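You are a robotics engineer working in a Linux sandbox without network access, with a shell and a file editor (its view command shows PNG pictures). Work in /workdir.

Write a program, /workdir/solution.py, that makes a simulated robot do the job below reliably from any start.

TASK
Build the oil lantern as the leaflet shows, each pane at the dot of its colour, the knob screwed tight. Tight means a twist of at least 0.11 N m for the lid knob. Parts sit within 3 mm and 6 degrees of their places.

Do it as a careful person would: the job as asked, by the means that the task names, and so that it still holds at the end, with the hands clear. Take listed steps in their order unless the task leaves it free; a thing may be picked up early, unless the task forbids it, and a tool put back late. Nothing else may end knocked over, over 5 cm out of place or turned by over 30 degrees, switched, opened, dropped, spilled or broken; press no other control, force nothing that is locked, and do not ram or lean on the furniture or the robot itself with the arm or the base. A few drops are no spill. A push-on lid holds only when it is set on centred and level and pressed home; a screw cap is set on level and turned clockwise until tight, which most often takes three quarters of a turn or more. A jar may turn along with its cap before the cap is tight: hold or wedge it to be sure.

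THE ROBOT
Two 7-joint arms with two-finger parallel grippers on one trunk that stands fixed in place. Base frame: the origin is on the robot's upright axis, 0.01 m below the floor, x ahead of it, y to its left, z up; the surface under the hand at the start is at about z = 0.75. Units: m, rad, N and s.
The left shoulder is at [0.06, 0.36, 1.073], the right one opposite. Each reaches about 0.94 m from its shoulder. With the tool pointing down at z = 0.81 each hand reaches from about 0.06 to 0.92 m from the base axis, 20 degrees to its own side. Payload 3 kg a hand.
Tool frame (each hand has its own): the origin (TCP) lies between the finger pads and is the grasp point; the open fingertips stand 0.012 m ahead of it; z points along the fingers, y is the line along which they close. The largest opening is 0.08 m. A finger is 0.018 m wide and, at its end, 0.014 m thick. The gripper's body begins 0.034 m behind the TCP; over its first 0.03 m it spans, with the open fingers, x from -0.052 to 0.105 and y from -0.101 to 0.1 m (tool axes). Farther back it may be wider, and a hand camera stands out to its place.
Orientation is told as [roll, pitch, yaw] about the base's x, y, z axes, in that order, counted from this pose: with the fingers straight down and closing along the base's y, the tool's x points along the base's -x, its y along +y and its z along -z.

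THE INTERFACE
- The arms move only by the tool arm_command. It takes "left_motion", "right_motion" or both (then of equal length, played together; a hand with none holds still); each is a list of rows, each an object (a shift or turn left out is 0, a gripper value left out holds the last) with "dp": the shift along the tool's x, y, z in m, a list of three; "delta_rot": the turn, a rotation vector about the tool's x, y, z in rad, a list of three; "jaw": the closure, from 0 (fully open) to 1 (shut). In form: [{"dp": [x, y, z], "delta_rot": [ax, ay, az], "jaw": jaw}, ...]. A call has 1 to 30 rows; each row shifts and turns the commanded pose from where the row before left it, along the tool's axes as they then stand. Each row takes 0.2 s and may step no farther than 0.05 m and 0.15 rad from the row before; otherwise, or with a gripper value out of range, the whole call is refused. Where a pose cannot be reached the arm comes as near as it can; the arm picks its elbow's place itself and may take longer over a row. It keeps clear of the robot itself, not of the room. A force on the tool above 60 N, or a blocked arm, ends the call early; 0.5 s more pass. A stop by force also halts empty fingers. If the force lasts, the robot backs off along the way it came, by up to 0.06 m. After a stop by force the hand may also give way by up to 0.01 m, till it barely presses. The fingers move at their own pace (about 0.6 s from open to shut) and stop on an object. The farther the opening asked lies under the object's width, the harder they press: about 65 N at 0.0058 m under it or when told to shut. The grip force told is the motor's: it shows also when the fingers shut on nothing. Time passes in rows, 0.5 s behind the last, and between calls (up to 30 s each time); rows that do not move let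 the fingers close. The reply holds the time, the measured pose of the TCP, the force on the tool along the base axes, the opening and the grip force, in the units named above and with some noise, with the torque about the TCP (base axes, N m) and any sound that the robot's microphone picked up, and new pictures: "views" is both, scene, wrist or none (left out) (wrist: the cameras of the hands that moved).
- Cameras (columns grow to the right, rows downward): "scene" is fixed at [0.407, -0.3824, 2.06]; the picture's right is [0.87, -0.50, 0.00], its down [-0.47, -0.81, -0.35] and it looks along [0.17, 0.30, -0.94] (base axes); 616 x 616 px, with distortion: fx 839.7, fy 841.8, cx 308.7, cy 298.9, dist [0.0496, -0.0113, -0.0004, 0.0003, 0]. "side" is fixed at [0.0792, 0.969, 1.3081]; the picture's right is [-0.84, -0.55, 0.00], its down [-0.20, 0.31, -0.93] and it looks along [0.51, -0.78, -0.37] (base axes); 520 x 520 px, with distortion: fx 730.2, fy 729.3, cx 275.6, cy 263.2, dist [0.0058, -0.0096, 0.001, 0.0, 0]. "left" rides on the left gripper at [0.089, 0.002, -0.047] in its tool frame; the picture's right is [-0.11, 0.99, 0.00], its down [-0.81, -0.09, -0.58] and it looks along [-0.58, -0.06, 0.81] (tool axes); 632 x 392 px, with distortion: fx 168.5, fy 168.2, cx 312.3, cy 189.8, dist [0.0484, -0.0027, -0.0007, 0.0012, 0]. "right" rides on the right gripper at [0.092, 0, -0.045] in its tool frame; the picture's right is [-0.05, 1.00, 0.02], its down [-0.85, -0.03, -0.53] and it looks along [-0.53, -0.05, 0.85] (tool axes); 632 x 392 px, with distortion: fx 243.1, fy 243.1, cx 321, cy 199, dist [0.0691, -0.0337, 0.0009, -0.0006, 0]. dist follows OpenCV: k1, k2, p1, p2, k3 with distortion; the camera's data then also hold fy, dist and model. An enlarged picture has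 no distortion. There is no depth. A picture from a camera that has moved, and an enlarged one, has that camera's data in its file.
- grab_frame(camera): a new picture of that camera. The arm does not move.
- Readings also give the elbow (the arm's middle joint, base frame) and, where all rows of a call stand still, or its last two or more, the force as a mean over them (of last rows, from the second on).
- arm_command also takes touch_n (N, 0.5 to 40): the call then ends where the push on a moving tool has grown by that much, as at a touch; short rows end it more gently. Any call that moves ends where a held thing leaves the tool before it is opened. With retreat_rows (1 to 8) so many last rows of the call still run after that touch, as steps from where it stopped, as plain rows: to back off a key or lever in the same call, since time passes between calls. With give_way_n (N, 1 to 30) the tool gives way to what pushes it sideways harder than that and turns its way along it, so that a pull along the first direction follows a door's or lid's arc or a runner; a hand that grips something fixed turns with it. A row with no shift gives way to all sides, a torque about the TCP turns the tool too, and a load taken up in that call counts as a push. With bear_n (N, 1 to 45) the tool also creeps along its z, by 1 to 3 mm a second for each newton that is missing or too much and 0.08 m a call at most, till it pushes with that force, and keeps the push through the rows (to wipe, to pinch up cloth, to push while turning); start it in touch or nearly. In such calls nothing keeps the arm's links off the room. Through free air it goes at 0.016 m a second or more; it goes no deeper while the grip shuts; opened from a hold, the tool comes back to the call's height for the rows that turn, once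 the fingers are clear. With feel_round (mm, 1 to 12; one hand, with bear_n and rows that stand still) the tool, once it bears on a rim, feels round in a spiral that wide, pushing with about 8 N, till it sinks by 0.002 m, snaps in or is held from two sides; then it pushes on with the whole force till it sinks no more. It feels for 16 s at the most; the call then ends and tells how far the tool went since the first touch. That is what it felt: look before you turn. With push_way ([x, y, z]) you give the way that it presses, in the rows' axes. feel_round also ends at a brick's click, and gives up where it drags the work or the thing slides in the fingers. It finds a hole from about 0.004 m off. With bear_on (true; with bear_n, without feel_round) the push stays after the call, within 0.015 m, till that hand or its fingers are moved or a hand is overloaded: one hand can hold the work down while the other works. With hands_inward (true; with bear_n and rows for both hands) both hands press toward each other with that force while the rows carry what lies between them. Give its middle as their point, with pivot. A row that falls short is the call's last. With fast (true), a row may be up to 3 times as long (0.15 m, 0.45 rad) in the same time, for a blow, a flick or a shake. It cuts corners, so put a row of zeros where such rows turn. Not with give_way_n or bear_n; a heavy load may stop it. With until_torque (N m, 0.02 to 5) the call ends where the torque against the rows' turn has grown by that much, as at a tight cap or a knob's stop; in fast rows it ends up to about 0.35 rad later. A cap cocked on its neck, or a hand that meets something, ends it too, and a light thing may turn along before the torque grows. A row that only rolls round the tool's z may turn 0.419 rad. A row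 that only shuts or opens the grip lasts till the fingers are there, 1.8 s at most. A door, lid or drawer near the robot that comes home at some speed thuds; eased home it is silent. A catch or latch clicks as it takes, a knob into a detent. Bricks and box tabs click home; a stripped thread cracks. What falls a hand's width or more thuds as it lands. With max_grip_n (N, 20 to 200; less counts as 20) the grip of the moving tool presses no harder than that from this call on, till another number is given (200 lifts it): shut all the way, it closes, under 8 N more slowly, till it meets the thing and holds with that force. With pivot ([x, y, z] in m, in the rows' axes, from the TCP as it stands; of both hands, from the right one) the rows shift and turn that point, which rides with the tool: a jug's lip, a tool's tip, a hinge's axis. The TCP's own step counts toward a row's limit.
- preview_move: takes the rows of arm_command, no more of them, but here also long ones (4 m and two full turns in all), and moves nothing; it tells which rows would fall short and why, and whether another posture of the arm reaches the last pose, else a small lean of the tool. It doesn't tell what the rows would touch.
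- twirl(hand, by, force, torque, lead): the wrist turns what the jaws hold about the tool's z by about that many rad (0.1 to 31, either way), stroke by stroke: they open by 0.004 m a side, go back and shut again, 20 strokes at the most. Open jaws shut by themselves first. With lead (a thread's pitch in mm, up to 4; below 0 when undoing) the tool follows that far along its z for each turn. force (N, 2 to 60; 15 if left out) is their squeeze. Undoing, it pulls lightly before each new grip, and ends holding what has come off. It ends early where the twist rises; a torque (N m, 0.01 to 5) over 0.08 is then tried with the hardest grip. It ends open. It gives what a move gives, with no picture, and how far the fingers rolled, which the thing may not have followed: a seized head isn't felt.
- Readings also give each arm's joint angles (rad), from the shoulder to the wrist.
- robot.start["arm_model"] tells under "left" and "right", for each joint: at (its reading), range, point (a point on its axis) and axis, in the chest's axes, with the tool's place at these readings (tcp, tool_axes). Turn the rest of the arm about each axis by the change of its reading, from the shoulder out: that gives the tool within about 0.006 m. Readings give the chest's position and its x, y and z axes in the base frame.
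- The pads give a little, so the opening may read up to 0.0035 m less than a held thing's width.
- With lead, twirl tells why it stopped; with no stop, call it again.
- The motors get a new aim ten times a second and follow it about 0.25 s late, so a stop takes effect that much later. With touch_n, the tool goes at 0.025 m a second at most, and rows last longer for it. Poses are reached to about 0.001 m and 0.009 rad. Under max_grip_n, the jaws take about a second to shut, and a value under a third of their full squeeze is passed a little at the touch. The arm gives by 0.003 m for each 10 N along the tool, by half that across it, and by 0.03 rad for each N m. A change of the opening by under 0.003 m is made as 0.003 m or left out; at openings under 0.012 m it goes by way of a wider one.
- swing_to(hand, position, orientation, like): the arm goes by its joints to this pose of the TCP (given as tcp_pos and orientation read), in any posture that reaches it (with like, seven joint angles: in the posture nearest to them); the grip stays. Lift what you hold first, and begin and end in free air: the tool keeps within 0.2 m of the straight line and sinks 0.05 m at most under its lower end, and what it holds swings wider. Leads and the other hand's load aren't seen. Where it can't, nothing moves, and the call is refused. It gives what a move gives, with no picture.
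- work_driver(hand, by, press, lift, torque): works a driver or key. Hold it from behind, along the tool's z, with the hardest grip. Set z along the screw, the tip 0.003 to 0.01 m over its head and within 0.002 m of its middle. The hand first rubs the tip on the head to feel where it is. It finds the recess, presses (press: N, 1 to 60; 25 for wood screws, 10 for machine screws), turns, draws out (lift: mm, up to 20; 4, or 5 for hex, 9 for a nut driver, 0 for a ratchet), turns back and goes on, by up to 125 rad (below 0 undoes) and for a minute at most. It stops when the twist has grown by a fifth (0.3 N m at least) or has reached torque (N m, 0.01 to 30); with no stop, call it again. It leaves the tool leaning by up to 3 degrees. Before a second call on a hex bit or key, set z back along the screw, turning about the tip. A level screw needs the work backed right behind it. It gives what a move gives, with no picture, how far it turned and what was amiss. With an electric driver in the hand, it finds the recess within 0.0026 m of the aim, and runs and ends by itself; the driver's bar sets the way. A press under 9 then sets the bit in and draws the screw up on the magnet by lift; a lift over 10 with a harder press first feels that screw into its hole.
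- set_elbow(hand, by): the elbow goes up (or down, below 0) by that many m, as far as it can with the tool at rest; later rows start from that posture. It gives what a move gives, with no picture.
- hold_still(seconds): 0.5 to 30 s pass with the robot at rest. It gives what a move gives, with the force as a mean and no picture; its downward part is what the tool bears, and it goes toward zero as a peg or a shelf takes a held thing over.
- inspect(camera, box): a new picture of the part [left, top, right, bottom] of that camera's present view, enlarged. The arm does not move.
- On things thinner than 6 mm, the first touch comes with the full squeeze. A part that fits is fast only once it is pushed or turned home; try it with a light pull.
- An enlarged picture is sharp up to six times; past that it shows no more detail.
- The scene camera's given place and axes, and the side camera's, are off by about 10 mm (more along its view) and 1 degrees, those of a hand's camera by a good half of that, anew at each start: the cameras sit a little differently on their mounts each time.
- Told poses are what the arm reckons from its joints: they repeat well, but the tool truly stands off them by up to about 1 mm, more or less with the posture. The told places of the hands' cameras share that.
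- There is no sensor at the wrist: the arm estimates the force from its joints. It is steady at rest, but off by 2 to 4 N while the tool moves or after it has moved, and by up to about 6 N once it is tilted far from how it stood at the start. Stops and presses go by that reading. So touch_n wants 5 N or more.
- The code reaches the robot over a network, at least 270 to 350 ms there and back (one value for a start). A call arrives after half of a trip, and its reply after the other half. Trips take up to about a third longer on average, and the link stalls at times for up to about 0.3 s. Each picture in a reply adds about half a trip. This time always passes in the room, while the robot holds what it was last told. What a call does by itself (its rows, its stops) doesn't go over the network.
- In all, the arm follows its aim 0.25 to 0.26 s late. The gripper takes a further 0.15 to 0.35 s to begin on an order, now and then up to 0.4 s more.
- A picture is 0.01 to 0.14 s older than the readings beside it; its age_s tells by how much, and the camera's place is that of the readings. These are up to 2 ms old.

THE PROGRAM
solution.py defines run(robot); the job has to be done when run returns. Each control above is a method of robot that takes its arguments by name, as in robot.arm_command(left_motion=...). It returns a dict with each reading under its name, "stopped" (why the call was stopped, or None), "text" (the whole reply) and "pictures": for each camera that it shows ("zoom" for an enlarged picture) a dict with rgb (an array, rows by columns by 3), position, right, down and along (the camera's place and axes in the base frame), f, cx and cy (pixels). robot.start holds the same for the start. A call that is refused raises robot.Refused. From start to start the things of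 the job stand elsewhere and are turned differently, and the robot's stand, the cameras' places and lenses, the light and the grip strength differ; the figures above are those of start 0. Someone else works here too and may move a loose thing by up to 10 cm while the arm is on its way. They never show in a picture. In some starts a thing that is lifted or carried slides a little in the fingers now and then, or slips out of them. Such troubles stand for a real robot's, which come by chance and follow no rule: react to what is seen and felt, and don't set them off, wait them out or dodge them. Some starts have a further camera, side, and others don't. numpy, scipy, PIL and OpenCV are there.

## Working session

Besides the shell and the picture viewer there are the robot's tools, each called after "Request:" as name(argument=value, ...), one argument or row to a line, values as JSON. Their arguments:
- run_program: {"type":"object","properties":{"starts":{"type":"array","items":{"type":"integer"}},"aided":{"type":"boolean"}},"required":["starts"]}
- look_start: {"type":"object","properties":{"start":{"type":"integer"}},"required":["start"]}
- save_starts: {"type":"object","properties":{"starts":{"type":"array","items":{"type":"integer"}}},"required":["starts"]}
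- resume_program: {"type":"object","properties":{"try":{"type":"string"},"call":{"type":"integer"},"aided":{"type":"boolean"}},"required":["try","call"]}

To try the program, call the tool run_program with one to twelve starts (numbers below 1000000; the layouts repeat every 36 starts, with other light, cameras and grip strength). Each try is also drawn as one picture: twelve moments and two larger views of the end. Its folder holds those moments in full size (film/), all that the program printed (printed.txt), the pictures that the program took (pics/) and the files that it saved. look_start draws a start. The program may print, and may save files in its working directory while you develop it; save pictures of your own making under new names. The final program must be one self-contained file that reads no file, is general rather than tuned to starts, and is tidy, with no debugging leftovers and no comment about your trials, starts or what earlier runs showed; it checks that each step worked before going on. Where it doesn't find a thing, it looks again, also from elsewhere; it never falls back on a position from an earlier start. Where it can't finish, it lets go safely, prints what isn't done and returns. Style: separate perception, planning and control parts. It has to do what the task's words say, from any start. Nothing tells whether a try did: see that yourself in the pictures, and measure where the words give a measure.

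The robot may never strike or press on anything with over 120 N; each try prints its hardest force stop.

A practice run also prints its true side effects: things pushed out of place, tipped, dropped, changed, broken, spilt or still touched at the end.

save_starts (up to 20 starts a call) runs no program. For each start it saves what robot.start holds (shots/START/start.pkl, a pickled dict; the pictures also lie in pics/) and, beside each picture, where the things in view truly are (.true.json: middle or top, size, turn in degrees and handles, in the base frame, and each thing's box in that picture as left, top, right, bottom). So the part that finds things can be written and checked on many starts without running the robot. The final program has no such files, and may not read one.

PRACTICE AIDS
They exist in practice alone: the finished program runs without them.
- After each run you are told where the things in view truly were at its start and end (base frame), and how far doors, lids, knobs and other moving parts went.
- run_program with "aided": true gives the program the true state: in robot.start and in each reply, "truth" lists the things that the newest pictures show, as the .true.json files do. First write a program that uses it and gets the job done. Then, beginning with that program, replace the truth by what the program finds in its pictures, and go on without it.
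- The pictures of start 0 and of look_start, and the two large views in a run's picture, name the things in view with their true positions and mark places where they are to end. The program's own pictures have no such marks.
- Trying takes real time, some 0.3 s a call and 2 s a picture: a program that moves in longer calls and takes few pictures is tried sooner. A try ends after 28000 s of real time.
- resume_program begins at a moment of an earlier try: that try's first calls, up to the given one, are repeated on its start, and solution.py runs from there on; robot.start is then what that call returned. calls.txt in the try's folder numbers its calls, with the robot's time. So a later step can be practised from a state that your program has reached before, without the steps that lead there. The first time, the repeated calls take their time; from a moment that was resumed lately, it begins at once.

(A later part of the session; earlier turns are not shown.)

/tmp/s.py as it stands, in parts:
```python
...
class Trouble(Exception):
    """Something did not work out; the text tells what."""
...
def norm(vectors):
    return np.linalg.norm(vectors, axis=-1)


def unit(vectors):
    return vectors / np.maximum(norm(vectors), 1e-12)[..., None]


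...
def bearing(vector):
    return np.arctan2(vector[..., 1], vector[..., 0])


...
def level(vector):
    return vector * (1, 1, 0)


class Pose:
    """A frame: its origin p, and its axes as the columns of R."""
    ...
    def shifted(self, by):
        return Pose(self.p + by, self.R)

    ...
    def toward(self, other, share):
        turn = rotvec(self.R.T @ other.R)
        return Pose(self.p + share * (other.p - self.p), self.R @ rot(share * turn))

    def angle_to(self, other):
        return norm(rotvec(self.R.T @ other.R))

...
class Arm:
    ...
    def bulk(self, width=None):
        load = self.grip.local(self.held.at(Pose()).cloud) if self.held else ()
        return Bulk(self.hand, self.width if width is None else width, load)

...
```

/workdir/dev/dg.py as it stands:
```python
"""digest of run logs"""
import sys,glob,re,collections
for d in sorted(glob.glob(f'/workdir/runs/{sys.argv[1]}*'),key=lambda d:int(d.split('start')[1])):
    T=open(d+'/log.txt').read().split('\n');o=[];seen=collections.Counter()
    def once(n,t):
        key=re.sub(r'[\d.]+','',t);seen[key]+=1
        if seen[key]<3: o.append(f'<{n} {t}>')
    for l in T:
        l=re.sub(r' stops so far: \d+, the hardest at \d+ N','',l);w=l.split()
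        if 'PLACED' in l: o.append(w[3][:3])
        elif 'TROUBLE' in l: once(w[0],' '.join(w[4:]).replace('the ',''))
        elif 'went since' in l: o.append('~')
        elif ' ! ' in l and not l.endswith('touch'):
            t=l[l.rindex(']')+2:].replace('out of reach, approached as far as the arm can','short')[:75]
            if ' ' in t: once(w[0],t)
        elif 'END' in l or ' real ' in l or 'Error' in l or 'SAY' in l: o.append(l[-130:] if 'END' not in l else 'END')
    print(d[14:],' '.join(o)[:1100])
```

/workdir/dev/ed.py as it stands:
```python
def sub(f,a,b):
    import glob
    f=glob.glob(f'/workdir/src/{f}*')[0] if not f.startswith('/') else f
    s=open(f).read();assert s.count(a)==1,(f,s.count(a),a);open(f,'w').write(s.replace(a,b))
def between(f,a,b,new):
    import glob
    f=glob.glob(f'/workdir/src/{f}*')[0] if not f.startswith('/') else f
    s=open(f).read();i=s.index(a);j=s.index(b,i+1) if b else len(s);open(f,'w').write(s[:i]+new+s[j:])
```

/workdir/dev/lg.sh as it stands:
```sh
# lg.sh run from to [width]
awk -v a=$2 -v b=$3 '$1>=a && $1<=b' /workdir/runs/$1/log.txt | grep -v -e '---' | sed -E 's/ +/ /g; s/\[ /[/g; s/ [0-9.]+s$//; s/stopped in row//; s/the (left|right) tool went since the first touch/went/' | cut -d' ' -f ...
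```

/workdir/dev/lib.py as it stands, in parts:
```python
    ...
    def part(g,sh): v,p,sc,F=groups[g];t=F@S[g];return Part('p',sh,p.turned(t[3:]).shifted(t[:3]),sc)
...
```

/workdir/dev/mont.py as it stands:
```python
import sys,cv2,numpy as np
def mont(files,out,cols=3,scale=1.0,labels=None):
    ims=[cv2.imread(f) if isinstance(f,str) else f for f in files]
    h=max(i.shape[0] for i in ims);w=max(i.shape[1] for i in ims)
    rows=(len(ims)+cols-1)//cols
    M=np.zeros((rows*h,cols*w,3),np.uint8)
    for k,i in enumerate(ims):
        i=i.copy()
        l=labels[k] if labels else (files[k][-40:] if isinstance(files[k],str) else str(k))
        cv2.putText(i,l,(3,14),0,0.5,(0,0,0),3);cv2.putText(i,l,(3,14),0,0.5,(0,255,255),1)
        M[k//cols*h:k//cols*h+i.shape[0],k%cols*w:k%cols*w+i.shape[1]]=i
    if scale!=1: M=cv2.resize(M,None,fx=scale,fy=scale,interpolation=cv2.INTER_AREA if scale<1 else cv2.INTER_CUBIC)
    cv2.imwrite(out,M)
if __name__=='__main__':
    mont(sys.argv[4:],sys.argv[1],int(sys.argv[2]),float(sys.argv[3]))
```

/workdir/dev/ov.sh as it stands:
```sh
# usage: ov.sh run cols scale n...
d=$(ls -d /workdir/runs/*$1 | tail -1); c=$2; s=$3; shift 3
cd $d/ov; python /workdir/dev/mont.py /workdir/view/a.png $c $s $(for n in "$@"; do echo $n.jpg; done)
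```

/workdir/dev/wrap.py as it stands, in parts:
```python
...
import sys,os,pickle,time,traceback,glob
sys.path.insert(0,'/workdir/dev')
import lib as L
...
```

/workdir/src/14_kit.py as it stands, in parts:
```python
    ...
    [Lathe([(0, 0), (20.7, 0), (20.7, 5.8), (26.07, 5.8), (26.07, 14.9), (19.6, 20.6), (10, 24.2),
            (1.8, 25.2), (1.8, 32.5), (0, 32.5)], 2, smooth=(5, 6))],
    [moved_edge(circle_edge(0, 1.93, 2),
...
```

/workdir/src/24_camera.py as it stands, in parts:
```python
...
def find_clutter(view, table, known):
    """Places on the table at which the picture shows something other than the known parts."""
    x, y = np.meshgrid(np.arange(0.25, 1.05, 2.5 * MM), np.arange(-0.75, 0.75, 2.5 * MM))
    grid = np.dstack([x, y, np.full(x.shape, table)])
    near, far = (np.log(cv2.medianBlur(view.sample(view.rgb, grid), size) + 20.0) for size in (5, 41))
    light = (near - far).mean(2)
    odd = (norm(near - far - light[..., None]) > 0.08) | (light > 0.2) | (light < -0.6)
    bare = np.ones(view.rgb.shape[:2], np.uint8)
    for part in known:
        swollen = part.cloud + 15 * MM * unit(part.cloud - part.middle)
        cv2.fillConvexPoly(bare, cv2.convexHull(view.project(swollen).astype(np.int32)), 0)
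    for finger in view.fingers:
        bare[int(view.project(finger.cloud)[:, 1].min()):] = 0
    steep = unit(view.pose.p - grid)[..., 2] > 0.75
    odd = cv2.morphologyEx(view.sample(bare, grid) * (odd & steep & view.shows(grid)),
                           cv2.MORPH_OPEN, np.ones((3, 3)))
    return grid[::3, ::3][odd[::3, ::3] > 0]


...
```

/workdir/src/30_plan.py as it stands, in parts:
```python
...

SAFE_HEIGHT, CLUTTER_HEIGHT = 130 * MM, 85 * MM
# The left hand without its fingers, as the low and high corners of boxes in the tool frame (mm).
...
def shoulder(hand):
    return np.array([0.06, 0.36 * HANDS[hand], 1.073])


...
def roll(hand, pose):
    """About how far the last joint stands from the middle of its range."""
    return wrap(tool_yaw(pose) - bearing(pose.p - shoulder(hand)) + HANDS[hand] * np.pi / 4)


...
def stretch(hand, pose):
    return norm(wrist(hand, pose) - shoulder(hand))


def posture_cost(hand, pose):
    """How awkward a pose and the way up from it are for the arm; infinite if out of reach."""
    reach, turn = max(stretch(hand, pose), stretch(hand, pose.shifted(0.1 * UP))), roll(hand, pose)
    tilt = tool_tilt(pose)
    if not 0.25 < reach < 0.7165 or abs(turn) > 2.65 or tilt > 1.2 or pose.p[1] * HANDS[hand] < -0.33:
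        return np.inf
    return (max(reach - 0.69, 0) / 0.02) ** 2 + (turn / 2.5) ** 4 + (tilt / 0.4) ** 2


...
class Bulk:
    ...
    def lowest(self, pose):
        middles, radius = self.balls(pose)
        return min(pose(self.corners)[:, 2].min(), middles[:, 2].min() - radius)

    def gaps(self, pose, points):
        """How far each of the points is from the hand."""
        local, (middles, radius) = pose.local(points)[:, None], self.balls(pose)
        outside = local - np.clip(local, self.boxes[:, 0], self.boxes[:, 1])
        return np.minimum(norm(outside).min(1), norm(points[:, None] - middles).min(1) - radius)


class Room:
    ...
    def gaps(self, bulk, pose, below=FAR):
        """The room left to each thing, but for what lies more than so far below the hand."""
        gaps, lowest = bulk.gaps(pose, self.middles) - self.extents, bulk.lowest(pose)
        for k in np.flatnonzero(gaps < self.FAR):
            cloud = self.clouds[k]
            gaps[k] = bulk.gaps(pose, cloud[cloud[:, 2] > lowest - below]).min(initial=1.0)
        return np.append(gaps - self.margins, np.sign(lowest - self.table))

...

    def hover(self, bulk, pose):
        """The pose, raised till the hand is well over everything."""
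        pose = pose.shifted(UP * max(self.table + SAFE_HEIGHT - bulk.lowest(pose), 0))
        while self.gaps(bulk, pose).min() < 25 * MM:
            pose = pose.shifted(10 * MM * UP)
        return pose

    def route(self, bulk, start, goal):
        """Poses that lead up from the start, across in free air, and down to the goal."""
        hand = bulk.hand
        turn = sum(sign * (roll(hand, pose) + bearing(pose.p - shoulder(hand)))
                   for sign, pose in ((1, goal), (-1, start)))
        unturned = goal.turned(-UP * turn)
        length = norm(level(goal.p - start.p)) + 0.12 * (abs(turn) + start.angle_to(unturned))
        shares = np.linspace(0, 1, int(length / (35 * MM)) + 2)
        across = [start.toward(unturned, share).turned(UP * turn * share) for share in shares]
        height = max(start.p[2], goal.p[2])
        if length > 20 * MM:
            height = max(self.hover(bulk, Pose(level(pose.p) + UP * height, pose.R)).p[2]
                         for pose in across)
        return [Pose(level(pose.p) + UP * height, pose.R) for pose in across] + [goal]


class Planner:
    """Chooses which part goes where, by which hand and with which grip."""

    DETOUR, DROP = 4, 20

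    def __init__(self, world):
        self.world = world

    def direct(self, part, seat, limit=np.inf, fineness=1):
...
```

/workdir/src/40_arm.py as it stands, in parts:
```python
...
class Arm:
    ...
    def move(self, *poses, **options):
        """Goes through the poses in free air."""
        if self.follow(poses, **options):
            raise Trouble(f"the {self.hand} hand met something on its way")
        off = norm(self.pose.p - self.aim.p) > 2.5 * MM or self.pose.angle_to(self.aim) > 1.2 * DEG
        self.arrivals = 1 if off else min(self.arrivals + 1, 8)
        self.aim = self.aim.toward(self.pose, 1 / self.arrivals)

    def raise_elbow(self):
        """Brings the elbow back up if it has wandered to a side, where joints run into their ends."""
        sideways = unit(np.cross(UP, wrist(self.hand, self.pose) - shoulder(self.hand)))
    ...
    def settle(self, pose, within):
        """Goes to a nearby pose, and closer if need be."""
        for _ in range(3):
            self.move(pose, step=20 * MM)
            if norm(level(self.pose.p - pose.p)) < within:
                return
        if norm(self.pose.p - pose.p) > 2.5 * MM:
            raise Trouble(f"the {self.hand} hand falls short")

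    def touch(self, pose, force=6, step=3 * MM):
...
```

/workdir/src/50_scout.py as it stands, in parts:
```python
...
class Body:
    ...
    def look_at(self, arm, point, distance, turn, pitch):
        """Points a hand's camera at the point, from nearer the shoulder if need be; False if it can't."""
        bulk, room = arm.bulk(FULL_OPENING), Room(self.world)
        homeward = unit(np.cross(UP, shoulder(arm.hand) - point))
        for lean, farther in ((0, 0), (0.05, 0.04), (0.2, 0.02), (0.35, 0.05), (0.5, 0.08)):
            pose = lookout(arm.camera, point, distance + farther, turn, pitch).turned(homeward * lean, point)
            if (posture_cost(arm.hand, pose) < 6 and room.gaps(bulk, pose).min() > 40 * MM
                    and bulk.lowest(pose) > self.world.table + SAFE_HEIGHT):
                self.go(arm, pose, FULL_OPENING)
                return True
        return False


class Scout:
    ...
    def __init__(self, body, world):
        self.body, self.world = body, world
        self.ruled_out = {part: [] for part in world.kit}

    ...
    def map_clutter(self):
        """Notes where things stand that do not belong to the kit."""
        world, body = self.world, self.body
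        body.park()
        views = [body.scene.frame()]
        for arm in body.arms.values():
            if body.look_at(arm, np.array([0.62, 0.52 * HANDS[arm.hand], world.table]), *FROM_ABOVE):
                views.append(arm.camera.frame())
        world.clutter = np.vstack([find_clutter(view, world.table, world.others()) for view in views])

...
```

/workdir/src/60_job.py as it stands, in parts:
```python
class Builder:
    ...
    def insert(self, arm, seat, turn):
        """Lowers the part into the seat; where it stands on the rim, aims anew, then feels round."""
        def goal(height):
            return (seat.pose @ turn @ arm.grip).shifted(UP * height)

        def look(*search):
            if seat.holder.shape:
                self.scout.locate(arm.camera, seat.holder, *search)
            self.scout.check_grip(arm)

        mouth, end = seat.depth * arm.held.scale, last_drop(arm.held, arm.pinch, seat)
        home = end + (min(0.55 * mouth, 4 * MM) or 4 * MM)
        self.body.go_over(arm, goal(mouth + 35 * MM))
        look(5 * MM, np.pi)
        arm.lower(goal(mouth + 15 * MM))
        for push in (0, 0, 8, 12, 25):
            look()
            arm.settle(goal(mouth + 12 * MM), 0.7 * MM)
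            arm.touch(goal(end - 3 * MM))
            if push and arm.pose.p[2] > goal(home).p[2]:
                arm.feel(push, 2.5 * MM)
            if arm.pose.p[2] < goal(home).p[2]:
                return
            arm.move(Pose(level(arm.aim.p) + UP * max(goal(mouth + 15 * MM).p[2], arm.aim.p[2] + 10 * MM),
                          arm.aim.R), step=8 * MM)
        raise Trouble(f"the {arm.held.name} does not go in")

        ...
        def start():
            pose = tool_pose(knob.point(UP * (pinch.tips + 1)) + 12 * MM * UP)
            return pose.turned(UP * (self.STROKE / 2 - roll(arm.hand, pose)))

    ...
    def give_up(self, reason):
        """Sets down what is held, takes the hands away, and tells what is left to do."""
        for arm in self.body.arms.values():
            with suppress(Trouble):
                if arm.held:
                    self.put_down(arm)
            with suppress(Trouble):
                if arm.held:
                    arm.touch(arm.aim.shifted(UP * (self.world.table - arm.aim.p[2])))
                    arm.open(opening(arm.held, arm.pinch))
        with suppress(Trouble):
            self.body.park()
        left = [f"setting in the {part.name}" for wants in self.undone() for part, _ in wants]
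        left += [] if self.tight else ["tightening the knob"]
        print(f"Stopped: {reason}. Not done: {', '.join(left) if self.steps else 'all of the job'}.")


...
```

```bash
cd /workdir; python3 dev/dg.py 028; tail -22 runs/028_start11/log.txt | cut -c1-200; grep -h -E 'clutter|ROUND' runs/028*/log.txt | cut -c1-200; grep -c elbow runs/028_start5/log.txt; tail -12 runs/028_start5/log.txt | cut -c1-260
```

```text
028_start5 kno dis cup can pos pos pos pos pos pos red gre blu yel pur ora cro bow lid <610 lid is not where it was> <613 left hand met something below it> <616 left hand met something below it> 629  1218 SAY give up the left hand met something below it END 636  1238 real 1210 cpu 83
028_start11 <54 0.0799 right hand short: row 20 (row 20: the arm is stretched; short by 0.0> <55 0.0799 right hand short: row 1 (row 1: the arm is stretched; short by 0.001> <59 0.0799 right hand short: row 1 (row 1: the arm is stretched; short by 0.02 >  62   142 SAY give up Traceback (most recent call last): ValueError: need at least one array to concatenate END  64   146 real 97 cpu 8
    try: r=f(*a,**k)
           ~^^^^^^^^
  File "/workdir/src/60_job.py", line 74, in recover
    self.scout.survey()
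    ~~~~~~~~~~~~~~~~~^^
  File "/workdir/src/50_scout.py", line 138, in survey
    self.seek(camera, frame, area, part)
    ~~~~~~~~~^^^^^^^^^^^^^^^^^^^^^^^^^^^
  File "/workdir/src/50_scout.py", line 150, in seek
    taken = level(np.vstack([other.cloud for other in others if other is not world.leaflet]
                  ~~~~~~~~~^^^^^^^^^^^^^^^^^^^^^^^^^^^^^^^^^^^^^^^^^^^^^^^^^^^^^^^^^^^^^^^^
                            + self.ruled_out[part]))
                            ^^^^^^^^^^^^^^^^^^^^^^^
    return _nx.concatenate(arrs, 0, dtype=dtype, casting=casting)
           ~~~~~~~~~~~~~~~^^^^^^^^^^^^^^^^^^^^^^^^^^^^^^^^^^^^^^^
ValueError: need at least one array to concatenate

 63   145    ! right [0.7075, 0.0546, 0.9657] [-0.7, 1.4, -2.2] 0.0799 right hand out of reach, approached as far as the arm can: row 1 (row 1: the arm is stretched; short by 0.019 m and 0.0 rad)
 64   146    ! right [0.7081, 0.0539, 0.9656] [0.0, -0.5, -1.3] 0.0799 right hand out of reach, approached as far as the arm can: row 1 (row 1: the arm is stretched; short by 0.023 m and 0.07 rad)
 64   146 END
 64   146 real 97 cpu 8
 84   201   #34 clutter 350
 84   201   #35 clutter 103
 84   201   #36 clutter 1022
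33
629  1218    touched [ 0.   0.4 13.7] [-0.  -0.   0.4]
629  1218 TROUBLE put the left hand met something below it
629  1218 SAY give up the left hand met something below it
631  1221   #246 held knob 0.90 d[-0.  0. -0.] r[ 0.  0. -0.]  0.1s
632  1228    ! left [0.4499, 0.1196, 0.7755] [0.7, 0.0, 0.9] 0.0226 stopped in row 23 (left hand): touch
632  1228    touched [ 0.  -0.4 13.6] [0.1 0.  0.3]
632  1228 TROUBLE put the left hand met something below it
633  1229    ! left [0.4498, 0.1197, 0.7755] [1.3, -0.1, 0.7] 0.0226 stopped in row 3 (left hand): touch
633  1229    touched [-0.1 -0.3 44.2] [0.1 0.  0.3]
636  1238    elbow [-0.1061, 0.275, 1.3411]
636  1238 END
636  1238 real 1210 cpu 83
```

```bash
cd /workdir && sh dev/lg.sh 028_start5 596 618 150; sh dev/lg.sh 028_start11 36 61 200 | grep -v elbow | head -24; awk '$1>=50 && $1<=56' runs/028_start11/joints.txt; sh dev/ov.sh 028_start5 3 0.8 34 35 36
```

```text
596 1137 reached [-0.1 -0.2 -0.4] [-0.1 0.1 -0.2]
597 1137 #232 see base 0.81 d[-0.1 -0.1 -0. ] r[-0. 0. -0.]
598 1137 #233 see lid 0.87 d[0. -0.1 0.1] r[-0.1 -0.1 0. ]
599 1137 #234 held knob 0.94 d[-0. -0.1 -0. ] r[0. 0. -0.]
600 1140 settle [0.1 -0.4 -0.3] [0.1 0.2 -0.2]
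601 1142 ! left [0.6566, 0.0644, 0.8965] [0.9, 0.3, 1.0] 0.0226  8 (left hand): touch
601 1142 touched [0.4 -0.2 8.1] [0.1 0.2 -0.2]
603 1144 #235 see base 0.81 d[0. -0. -0.] r[-0. -0. 0.]
604 1144 #236 see lid 0.85 d[0.2 -0.2 0. ] r[-0.1 -0. -0. ]
605 1144 #237 held knob 0.93 d[-0. -0. -0.] r[0. 0. -0.]
606 1146 settle [-0.3 0.2 0.5] [-0.2 -0.1 0.3]
607 1149 ! left [0.6562, 0.0646, 0.8952] [-0.5, 0.6, -0.2] 0.0226  8 (left hand): touch
607 1149 touched [-0.2 0.1 6.8] [-0.1 -0.1 0. ]
609 1150 #238 see base 0.79 d[-0.2 0.3 -0. ] r[-0. 0. 0.1]
610 1150 #239 see lid 0.24 d[-0.4 0.3 -0.2] r[0.2 -0.1 -1.4]
610 1150 TROUBLE put the lid is not where it was
612 1155 #240 held knob 0.90 d[0. -0. -0.] r[0. 0. -0.]
613 1161 ! left [0.4507, -0.04, 0.7754] [-0.4, 0.7, 2.0] 0.0226  24 (left hand): touch
613 1161 touched [0.8 -0. 13.5] [-0.1 -0.1 0.1]
613 1161 TROUBLE put the left hand met something below it
615 1166 #241 held knob 0.82 d[-0. -0. 0.] r[-0. 0. -0.]
616 1172 ! left [0.4507, 0.32, 0.7755] [-0.3, -0.7, 0.8] 0.0226  23 (left hand): touch
616 1172 touched [0.8 0.1 13.6] [-0.1 0.2 -0. ]
616 1172 TROUBLE put the left hand met something below it
618 1179 elbow [0.2369, 0.1751, 1.276]
 38 94 #12 gauge right base 0.86 d[1. -0.5 -0.4] r[-0.1 0. -0. ]
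 40 97 #13 gauge right base 0.95 d[0.2 0.3 -0.1] r[0. -0.1 0. ]
 42 100 #14 gauge right base 0.98 d[0.8 -0.2 -0.5] r[0.3 -0. 0.1]
 46 106 #15 gauge right base 0.98 d[0.4 0.5 0.1] r[0.2 0.2 0.1]
 49 117 #16 gauge right base 0.55 d[0.8 0.2 0.4] r[0.1 -0. -0.1]
 53 130 #17 gauge right base 0.98 d[0.6 0.3 0.5] r[0.3 0.2 0.1]
 54 136 ! right [0.7161, 0.0571, 0.9335] [0.9, 1.5, -2.7] 0.0799 right hand out of reach, approached as far as the arm can: row 20 (row 20: the arm is stretched; short by 0.002 m and 0.105 rad)
 55 137 ! right [0.7137, 0.056, 0.9334] [-0.1, 2.3, -2.5] 0.0799 right hand out of reach, approached as far as the arm can: row 1 (row 1: the arm is stretched; short by 0.001 m and 0.052 rad)
 56 137 #18 gauge right base 0.98 d[0.4 0.1 0.4] r[-0.1 -0.1 0. ]
 57 139 ! right [0.7098, 0.057, 0.9327] [-0.6, -0.3, -0.9] 0.0799 right hand out of reach, approached as far as the arm can: row 3 (row 3: the arm is stretched; short by 0.003 m and 0.087 rad)
 58 139 #19 gauge right base 0.98 d[0.3 0.4 0.9] r[-0.1 -0.1 -0. ]
 58 139 BASE [0.751 0.052 0.741] 1.0399 [1.044] ['blue', 'purple', 'red', 'orange', 'yellow', 'green'] [(array([-0.85 , 0.141, -7.226]), array([0.119, -0.238, 0.01 ])), (array([-7.925, 3.91 , 7.937]),
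 59 141 ! right [0.7081, 0.0558, 0.9508] [-0.2, 1.4, -2.5] 0.0799 right hand out of reach, approached as far as the arm can: row 1 (row 1: the arm is stretched; short by 0.02 m and 0.0 rad)
 60 142 ! right [0.7088, 0.0552, 0.9515] [-0.8, 0.9, -1.9] 0.0799 right hand out of reach, approached as far as the arm can: row 1 (row 1: the arm is stretched; short by 0.023 m and 0.07 rad)
50 right [0.682, 0.0048, 0.9037] [0.0, 0.272, 2.875] [0.3, 0.66, 0.307, 1.63, -0.569, 0.757, -1.951] [0.2969, -0.26, 1.2739]
51 right [0.7299, 0.0261, 0.9044] [-0.002, 0.6, -2.365] [-0.066, 0.86, 0.634, 1.646, -0.759, 0.255, -2.978] [0.3459, -0.3301, 1.2288]
52 right [0.7296, 0.0272, 0.9042] [-0.003, 0.6, -2.365] [0.265, 0.733, 0.29, 1.698, 0.035, 0.161, -3.524] [0.314, -0.2659, 1.2551]
54 right [0.7161, 0.0571, 0.9335] [0.021, 0.381, 1.895] [0.785, 1.25, -0.469, 0.475, 0.084, 1.585, -1.299] [0.3151, -0.1579, 1.1031]
55 right [0.7137, 0.056, 0.9334] [0.014, 0.375, 1.841] [0.789, 1.239, -0.469, 0.494, 0.093, 1.588, -1.25] [0.3138, -0.1569, 1.1063]
```

View /workdir/view/a.png

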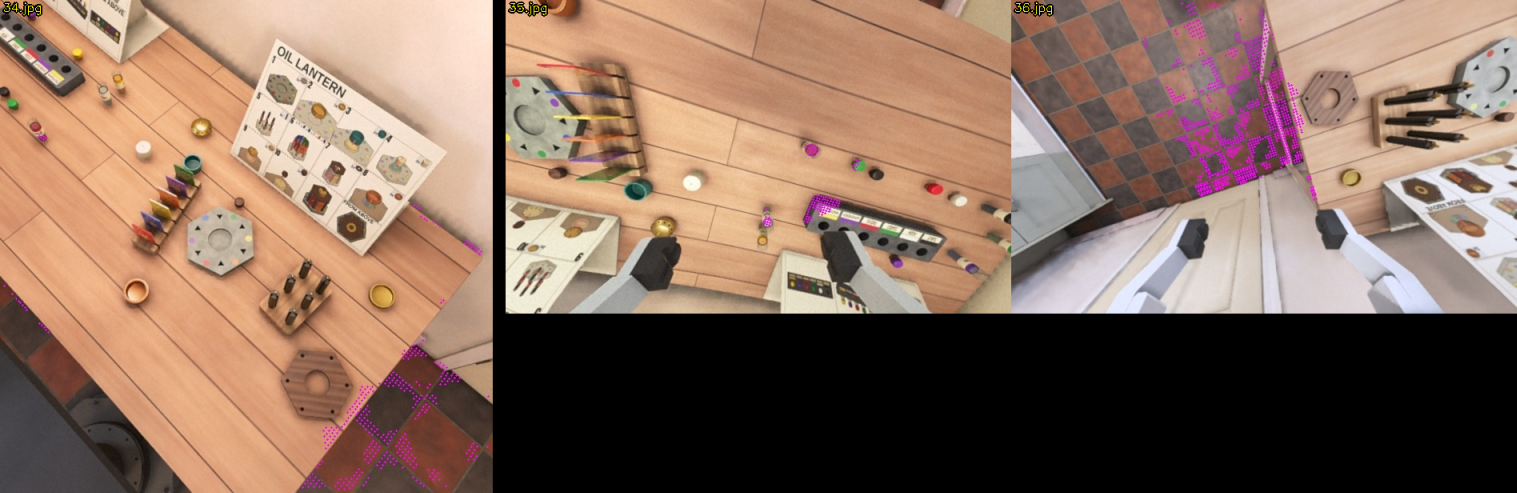

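```bash
cd /workdir && for r in 021_start4 022_start1 022_start3; do echo $r; tac runs/$r/log.txt | sed -n '1,/PLAN knob/p' | tac | grep -E 'knob|touched|went|reached' | sed -E 's/ +/ /g; s/\[ /[/g; s/ [0-9.]+s$//' | cut -c1-150 | sed -n '4,17p'; done; sh dev/lg.sh 028_start5 578 596 | cut -c1-100;  sh dev/ov.sh 028_start5 3 0.8 233 234 236 237 239 240
```

```text
021_start4
538 881 shut knob 22.0
540 882 #217 held knob 0.89 d[-0.1 -0.1 0.1] r[-0. 0.1 -0. ]
544 887 #220 held knob 0.86 d[-0. 0. 0.] r[0. 0. -0.]
547 890 #222 held knob 0.84 d[-0. -0. 0.] r[-0. 0. 0.]
555 900 #223 see knob 0.82 d[0.2 -1.6 0.1] r[-0. -0. 0.]
555 900 PLACED knob [0.2 -1.6 0.1] 0.3
586 948 #227 see knob 0.77 d[-0.1 1.4 0.2] r[0. -0.1 0. ]
588 951 shut knob 22.2
596 965 #229 see knob 0.88 d[0.8 0.5 -0.2] r[0. -0.1 -0. ]
598 968 shut knob 22.5
606 982 #231 see knob 0.90 d[-0.2 0. -0.6] r[0. -0.1 -0. ]
610 987 shut knob 22.2
618 1000 #233 see knob 0.88 d[0. -0. -0.4] r[0. -0. -0.]
622 1006 shut knob 22.0
022_start1
715 1267 reached [-0.4 -0.5 -1.2] [0. -0. -0.3]
716 1268 shut knob 22.0
718 1269 #275 held knob 0.85 d[0.2 0.2 -0.3] r[-0. 0. -0.]
722 1273 #278 held knob 0.89 d[-0. 0. 0.] r[-0. -0. 0.]
725 1277 #280 held knob 0.89 d[-0. 0. 0.] r[-0. -0. 0.]
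729 1283 touched [0.7 -0.7 3.7] [-0. 0.1 -0.3]
732 1286 #281 see knob 0.83 d[0.5 -0.8 0.1] r[-0. -0. 0.]
732 1286 PLACED knob [0.5 -0.8 0.1] 0.1
762 1334 #285 see knob 0.80 d[-0.3 0.9 0.1] r[-0. 0. 0.]
765 1339 shut knob 22.3
773 1352 #287 see knob 0.90 d[0.2 0.1 -0.1] r[-0. 0. -0.]
775 1356 shut knob 22.0
783 1370 #289 see knob 0.90 d[0.4 0.3 -0.4] r[0.1 -0.1 0. ]
785 1374 shut knob 21.9
022_start3
532 913 reached [-0. -0.3 0.4] [0.2 -0. -0.1]
533 914 shut knob 22.3
535 915 #209 held knob 0.83 d[-0.3 0. 0. ] r[-0. -0. 0.]
539 920 #212 held knob 0.89 d[-0. 0.1 0.1] r[-0. 0. 0.]
542 923 #214 held knob 0.88 d[0. 0.1 0.1] r[-0. -0. 0.]
544 927 touched [-0. 0.3 3.5] [-0.2 -0.2 0.2]
547 930 #215 see knob 0.83 d[0.5 -0.3 0. ] r[-0.1 0. -0. ]
547 930 PLACED knob [0.5 -0.3 0. ] 0.1
577 978 #219 see knob 0.83 d[-0.3 0.3 0.1] r[-0. 0.1 0. ]
581 984 shut knob 22.3
589 998 #221 see knob 0.92 d[0.2 0.3 -0.1] r[-0. 0.1 -0. ]
591 1001 shut knob 22.1
599 1015 #223 see knob 0.89 d[0.5 0.1 -0.2] r[-0. -0.1 0. ]
602 1019 shut knob 21.9
578 1105 settle [0. 0.1 0. ] [-0.1 -0.1 0.2]
579 1108 ! left [0.6558, 0.065, 0.8686] [0.0, -0.4, 1.8] 0.0534  9 (left hand): touch
579 1108 touched [0.6 -0.4 3.3] [-0.2 -0.2 0.2]
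582 1111 #225 see base 0.81 d[-0.2 0.1 -0. ] r[-0. -0. 0.]
583 1111 #226 see lid 0.86 d[0.3 0.8 -0.2] r[-0.2 -0.1 0.3]
583 1111 PLACED lid [0.3 0.8 -0.2] bowl
583 1111 PLAN knob left cost 0.1 w22.8 tilt 0 roll -0.2 at [0.45 -0.08 0.731] -> lid
585 1116 #227 see knob 0.95 d[-0. -1.1 -0.2] r[-0. 0. 0.]
586 1122 reached [-0.2 0.1 0.6] [0.2 -0. 0. ]
587 1122 #228 see knob 0.86 d[0.4 0.6 -0.1] r[-0. 0. 0.]
588 1124 settle [0. 0.1 0.9] [0.2 -0. 0. ]
589 1126 reached [-0.5 0.1 -0.1] [0.2 -0. -0.1]
590 1128 shut knob 21.6
593 1133 #229 see base 0.77 d[0.2 0.1 -0. ] r[-0. -0. -0.1]
594 1133 #230 see lid 0.86 d[0. 0. -0.1] r[0.1 0.1 0.1]
595 1133 #231 held knob 0.93 d[-0.4 0.1 -0.5] r[-0. 0.1 -0. ]
596 1137 reached [-0.1 -0.2 -0.4] [-0.1 0.1 -0.2]
```

View /workdir/view/a.png

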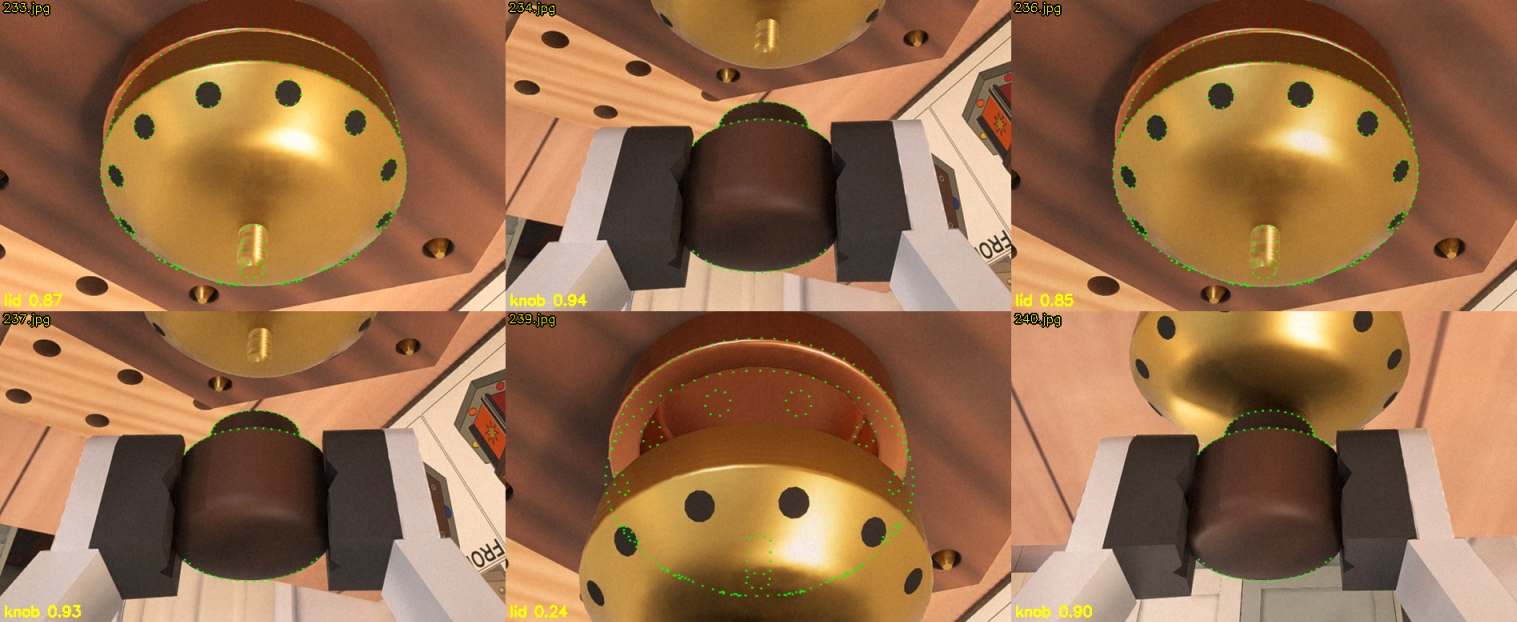

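```bash
cd /workdir && cat > /tmp/e.py <<'EOF'
import sys; sys.path.insert(0,'/workdir/dev')
from ed import *
sub('30','SAFE_HEIGHT, CLUTTER_HEIGHT = 130 * MM, 85 * MM','SAFE_HEIGHT, CLUTTER_HEIGHT, FULL_STRETCH = 130 * MM, 85 * MM, 0.7165')
sub('30','reach < 0.7165','reach < FULL_STRETCH')
sub('30','def posture_cost(','''def drawn_in(hand, pose):
    """The pose, brought level toward the shoulder as far as it is out of reach."""
    excess = np.clip(stretch(hand, pose) - FULL_STRETCH, 0, 0.1)
    return pose.shifted(1.3 * excess * unit(level(shoulder(hand) - pose.p)))


def posture_cost(''')
between('30','    def hover(','class Planner','''    def hover(self, bulk, pose):
        """The pose, raised till the hand is well over everything."""
        pose = pose.shifted(UP * max(self.table + SAFE_HEIGHT - bulk.lowest(pose), 0))
        while self.gaps(bulk, drawn_in(bulk.hand, pose)).min() < 25 * MM:
            pose = pose.shifted(10 * MM * UP)
        return drawn_in(bulk.hand, pose)

    def route(self, bulk, start, goal):
        """Poses that lead up from the start, across in free air, and down to the goal."""
        def raised(pose):
            return drawn_in(hand, pose.shifted(UP * max(height - pose.p[2], 0)))

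        hand = bulk.hand
        turn = sum(sign * (roll(hand, pose) + bearing(pose.p - shoulder(hand)))
                   for sign, pose in ((1, goal), (-1, start)))
        unturned = goal @ Pose(R=rot(UP * turn))
        length = norm(level(goal.p - start.p)) + 0.12 * (abs(turn) + start.angle_to(unturned))
        across = [start.toward(unturned, share) @ Pose(R=rot(-UP * turn * share))
                  for share in np.linspace(0, 1, int(length / (35 * MM)) + 2)]
        height = min(start.p[2], goal.p[2])
        if length > 20 * MM:
            height = max(self.hover(bulk, Pose(level(pose.p) + UP * height, pose.R)).p[2] for pose in across)
        lift = start.shifted(UP * np.clip(height - start.p[2], 0, 0.1))
        return [drawn_in(hand, lift)] + [raised(pose) for pose in across] + [goal]


''')
sub('40','''        self.aim = self.aim.toward(self.pose, 1 / self.arrivals)
''','''        self.aim = self.aim.toward(self.pose, 1 / self.arrivals)
        if norm(self.pose.p - poses[-1].p) > 8 * MM or self.pose.angle_to(poses[-1]) > 3 * DEG:
            raise Trouble(f"the {self.hand} hand falls short")
''')
sub('40','''        if norm(self.pose.p - pose.p) > 2.5 * MM:
            raise Trouble(f"the {self.hand} hand falls short")
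''','')
sub('50','''                self.go(arm, pose, FULL_OPENING)
                return True''','''                with suppress(Trouble):
                    self.go(arm, pose, FULL_OPENING)
                    return True''')
sub('50','self.ruled_out = {part: [] for part in world.kit}','self.ruled_out = {part: [] for part in world.kit}')
sub('50','''np.vstack([other.cloud for other in others if other is not world.leaflet]
                                + self.ruled_out[part]))''','''np.vstack([other.cloud for other in others] + self.ruled_out[part]))''')
sub('50','''            if body.look_at(arm, np.array([0.62, 0.52 * HANDS[arm.hand], world.table]), *FROM_ABOVE):
''','''            outermost = max(world.kit, key=lambda part: part.pose.p[1] * HANDS[arm.hand])
            if body.look_at(arm, np.array([0.68, outermost.pose.p[1], world.table]), *FROM_ABOVE):
''')
sub('24','[..., 2] > 0.75','[..., 2] > 0.68')
sub('60','''        for push in (0, 0, 8, 12, 25):
''','''        # The knob's thread may catch at a mere touch; drawing back would then lift the lid.
        for push in (10, 12, 15) if arm.held.shape is KNOB else (0, 0, 8, 12, 25):
''')
sub('14','(1.8, 32.5), (0, 32.5)','(1.8, 31.8), (0, 31.8)')
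EOF
python3 /tmp/e.py
```

```text
(no output)
```

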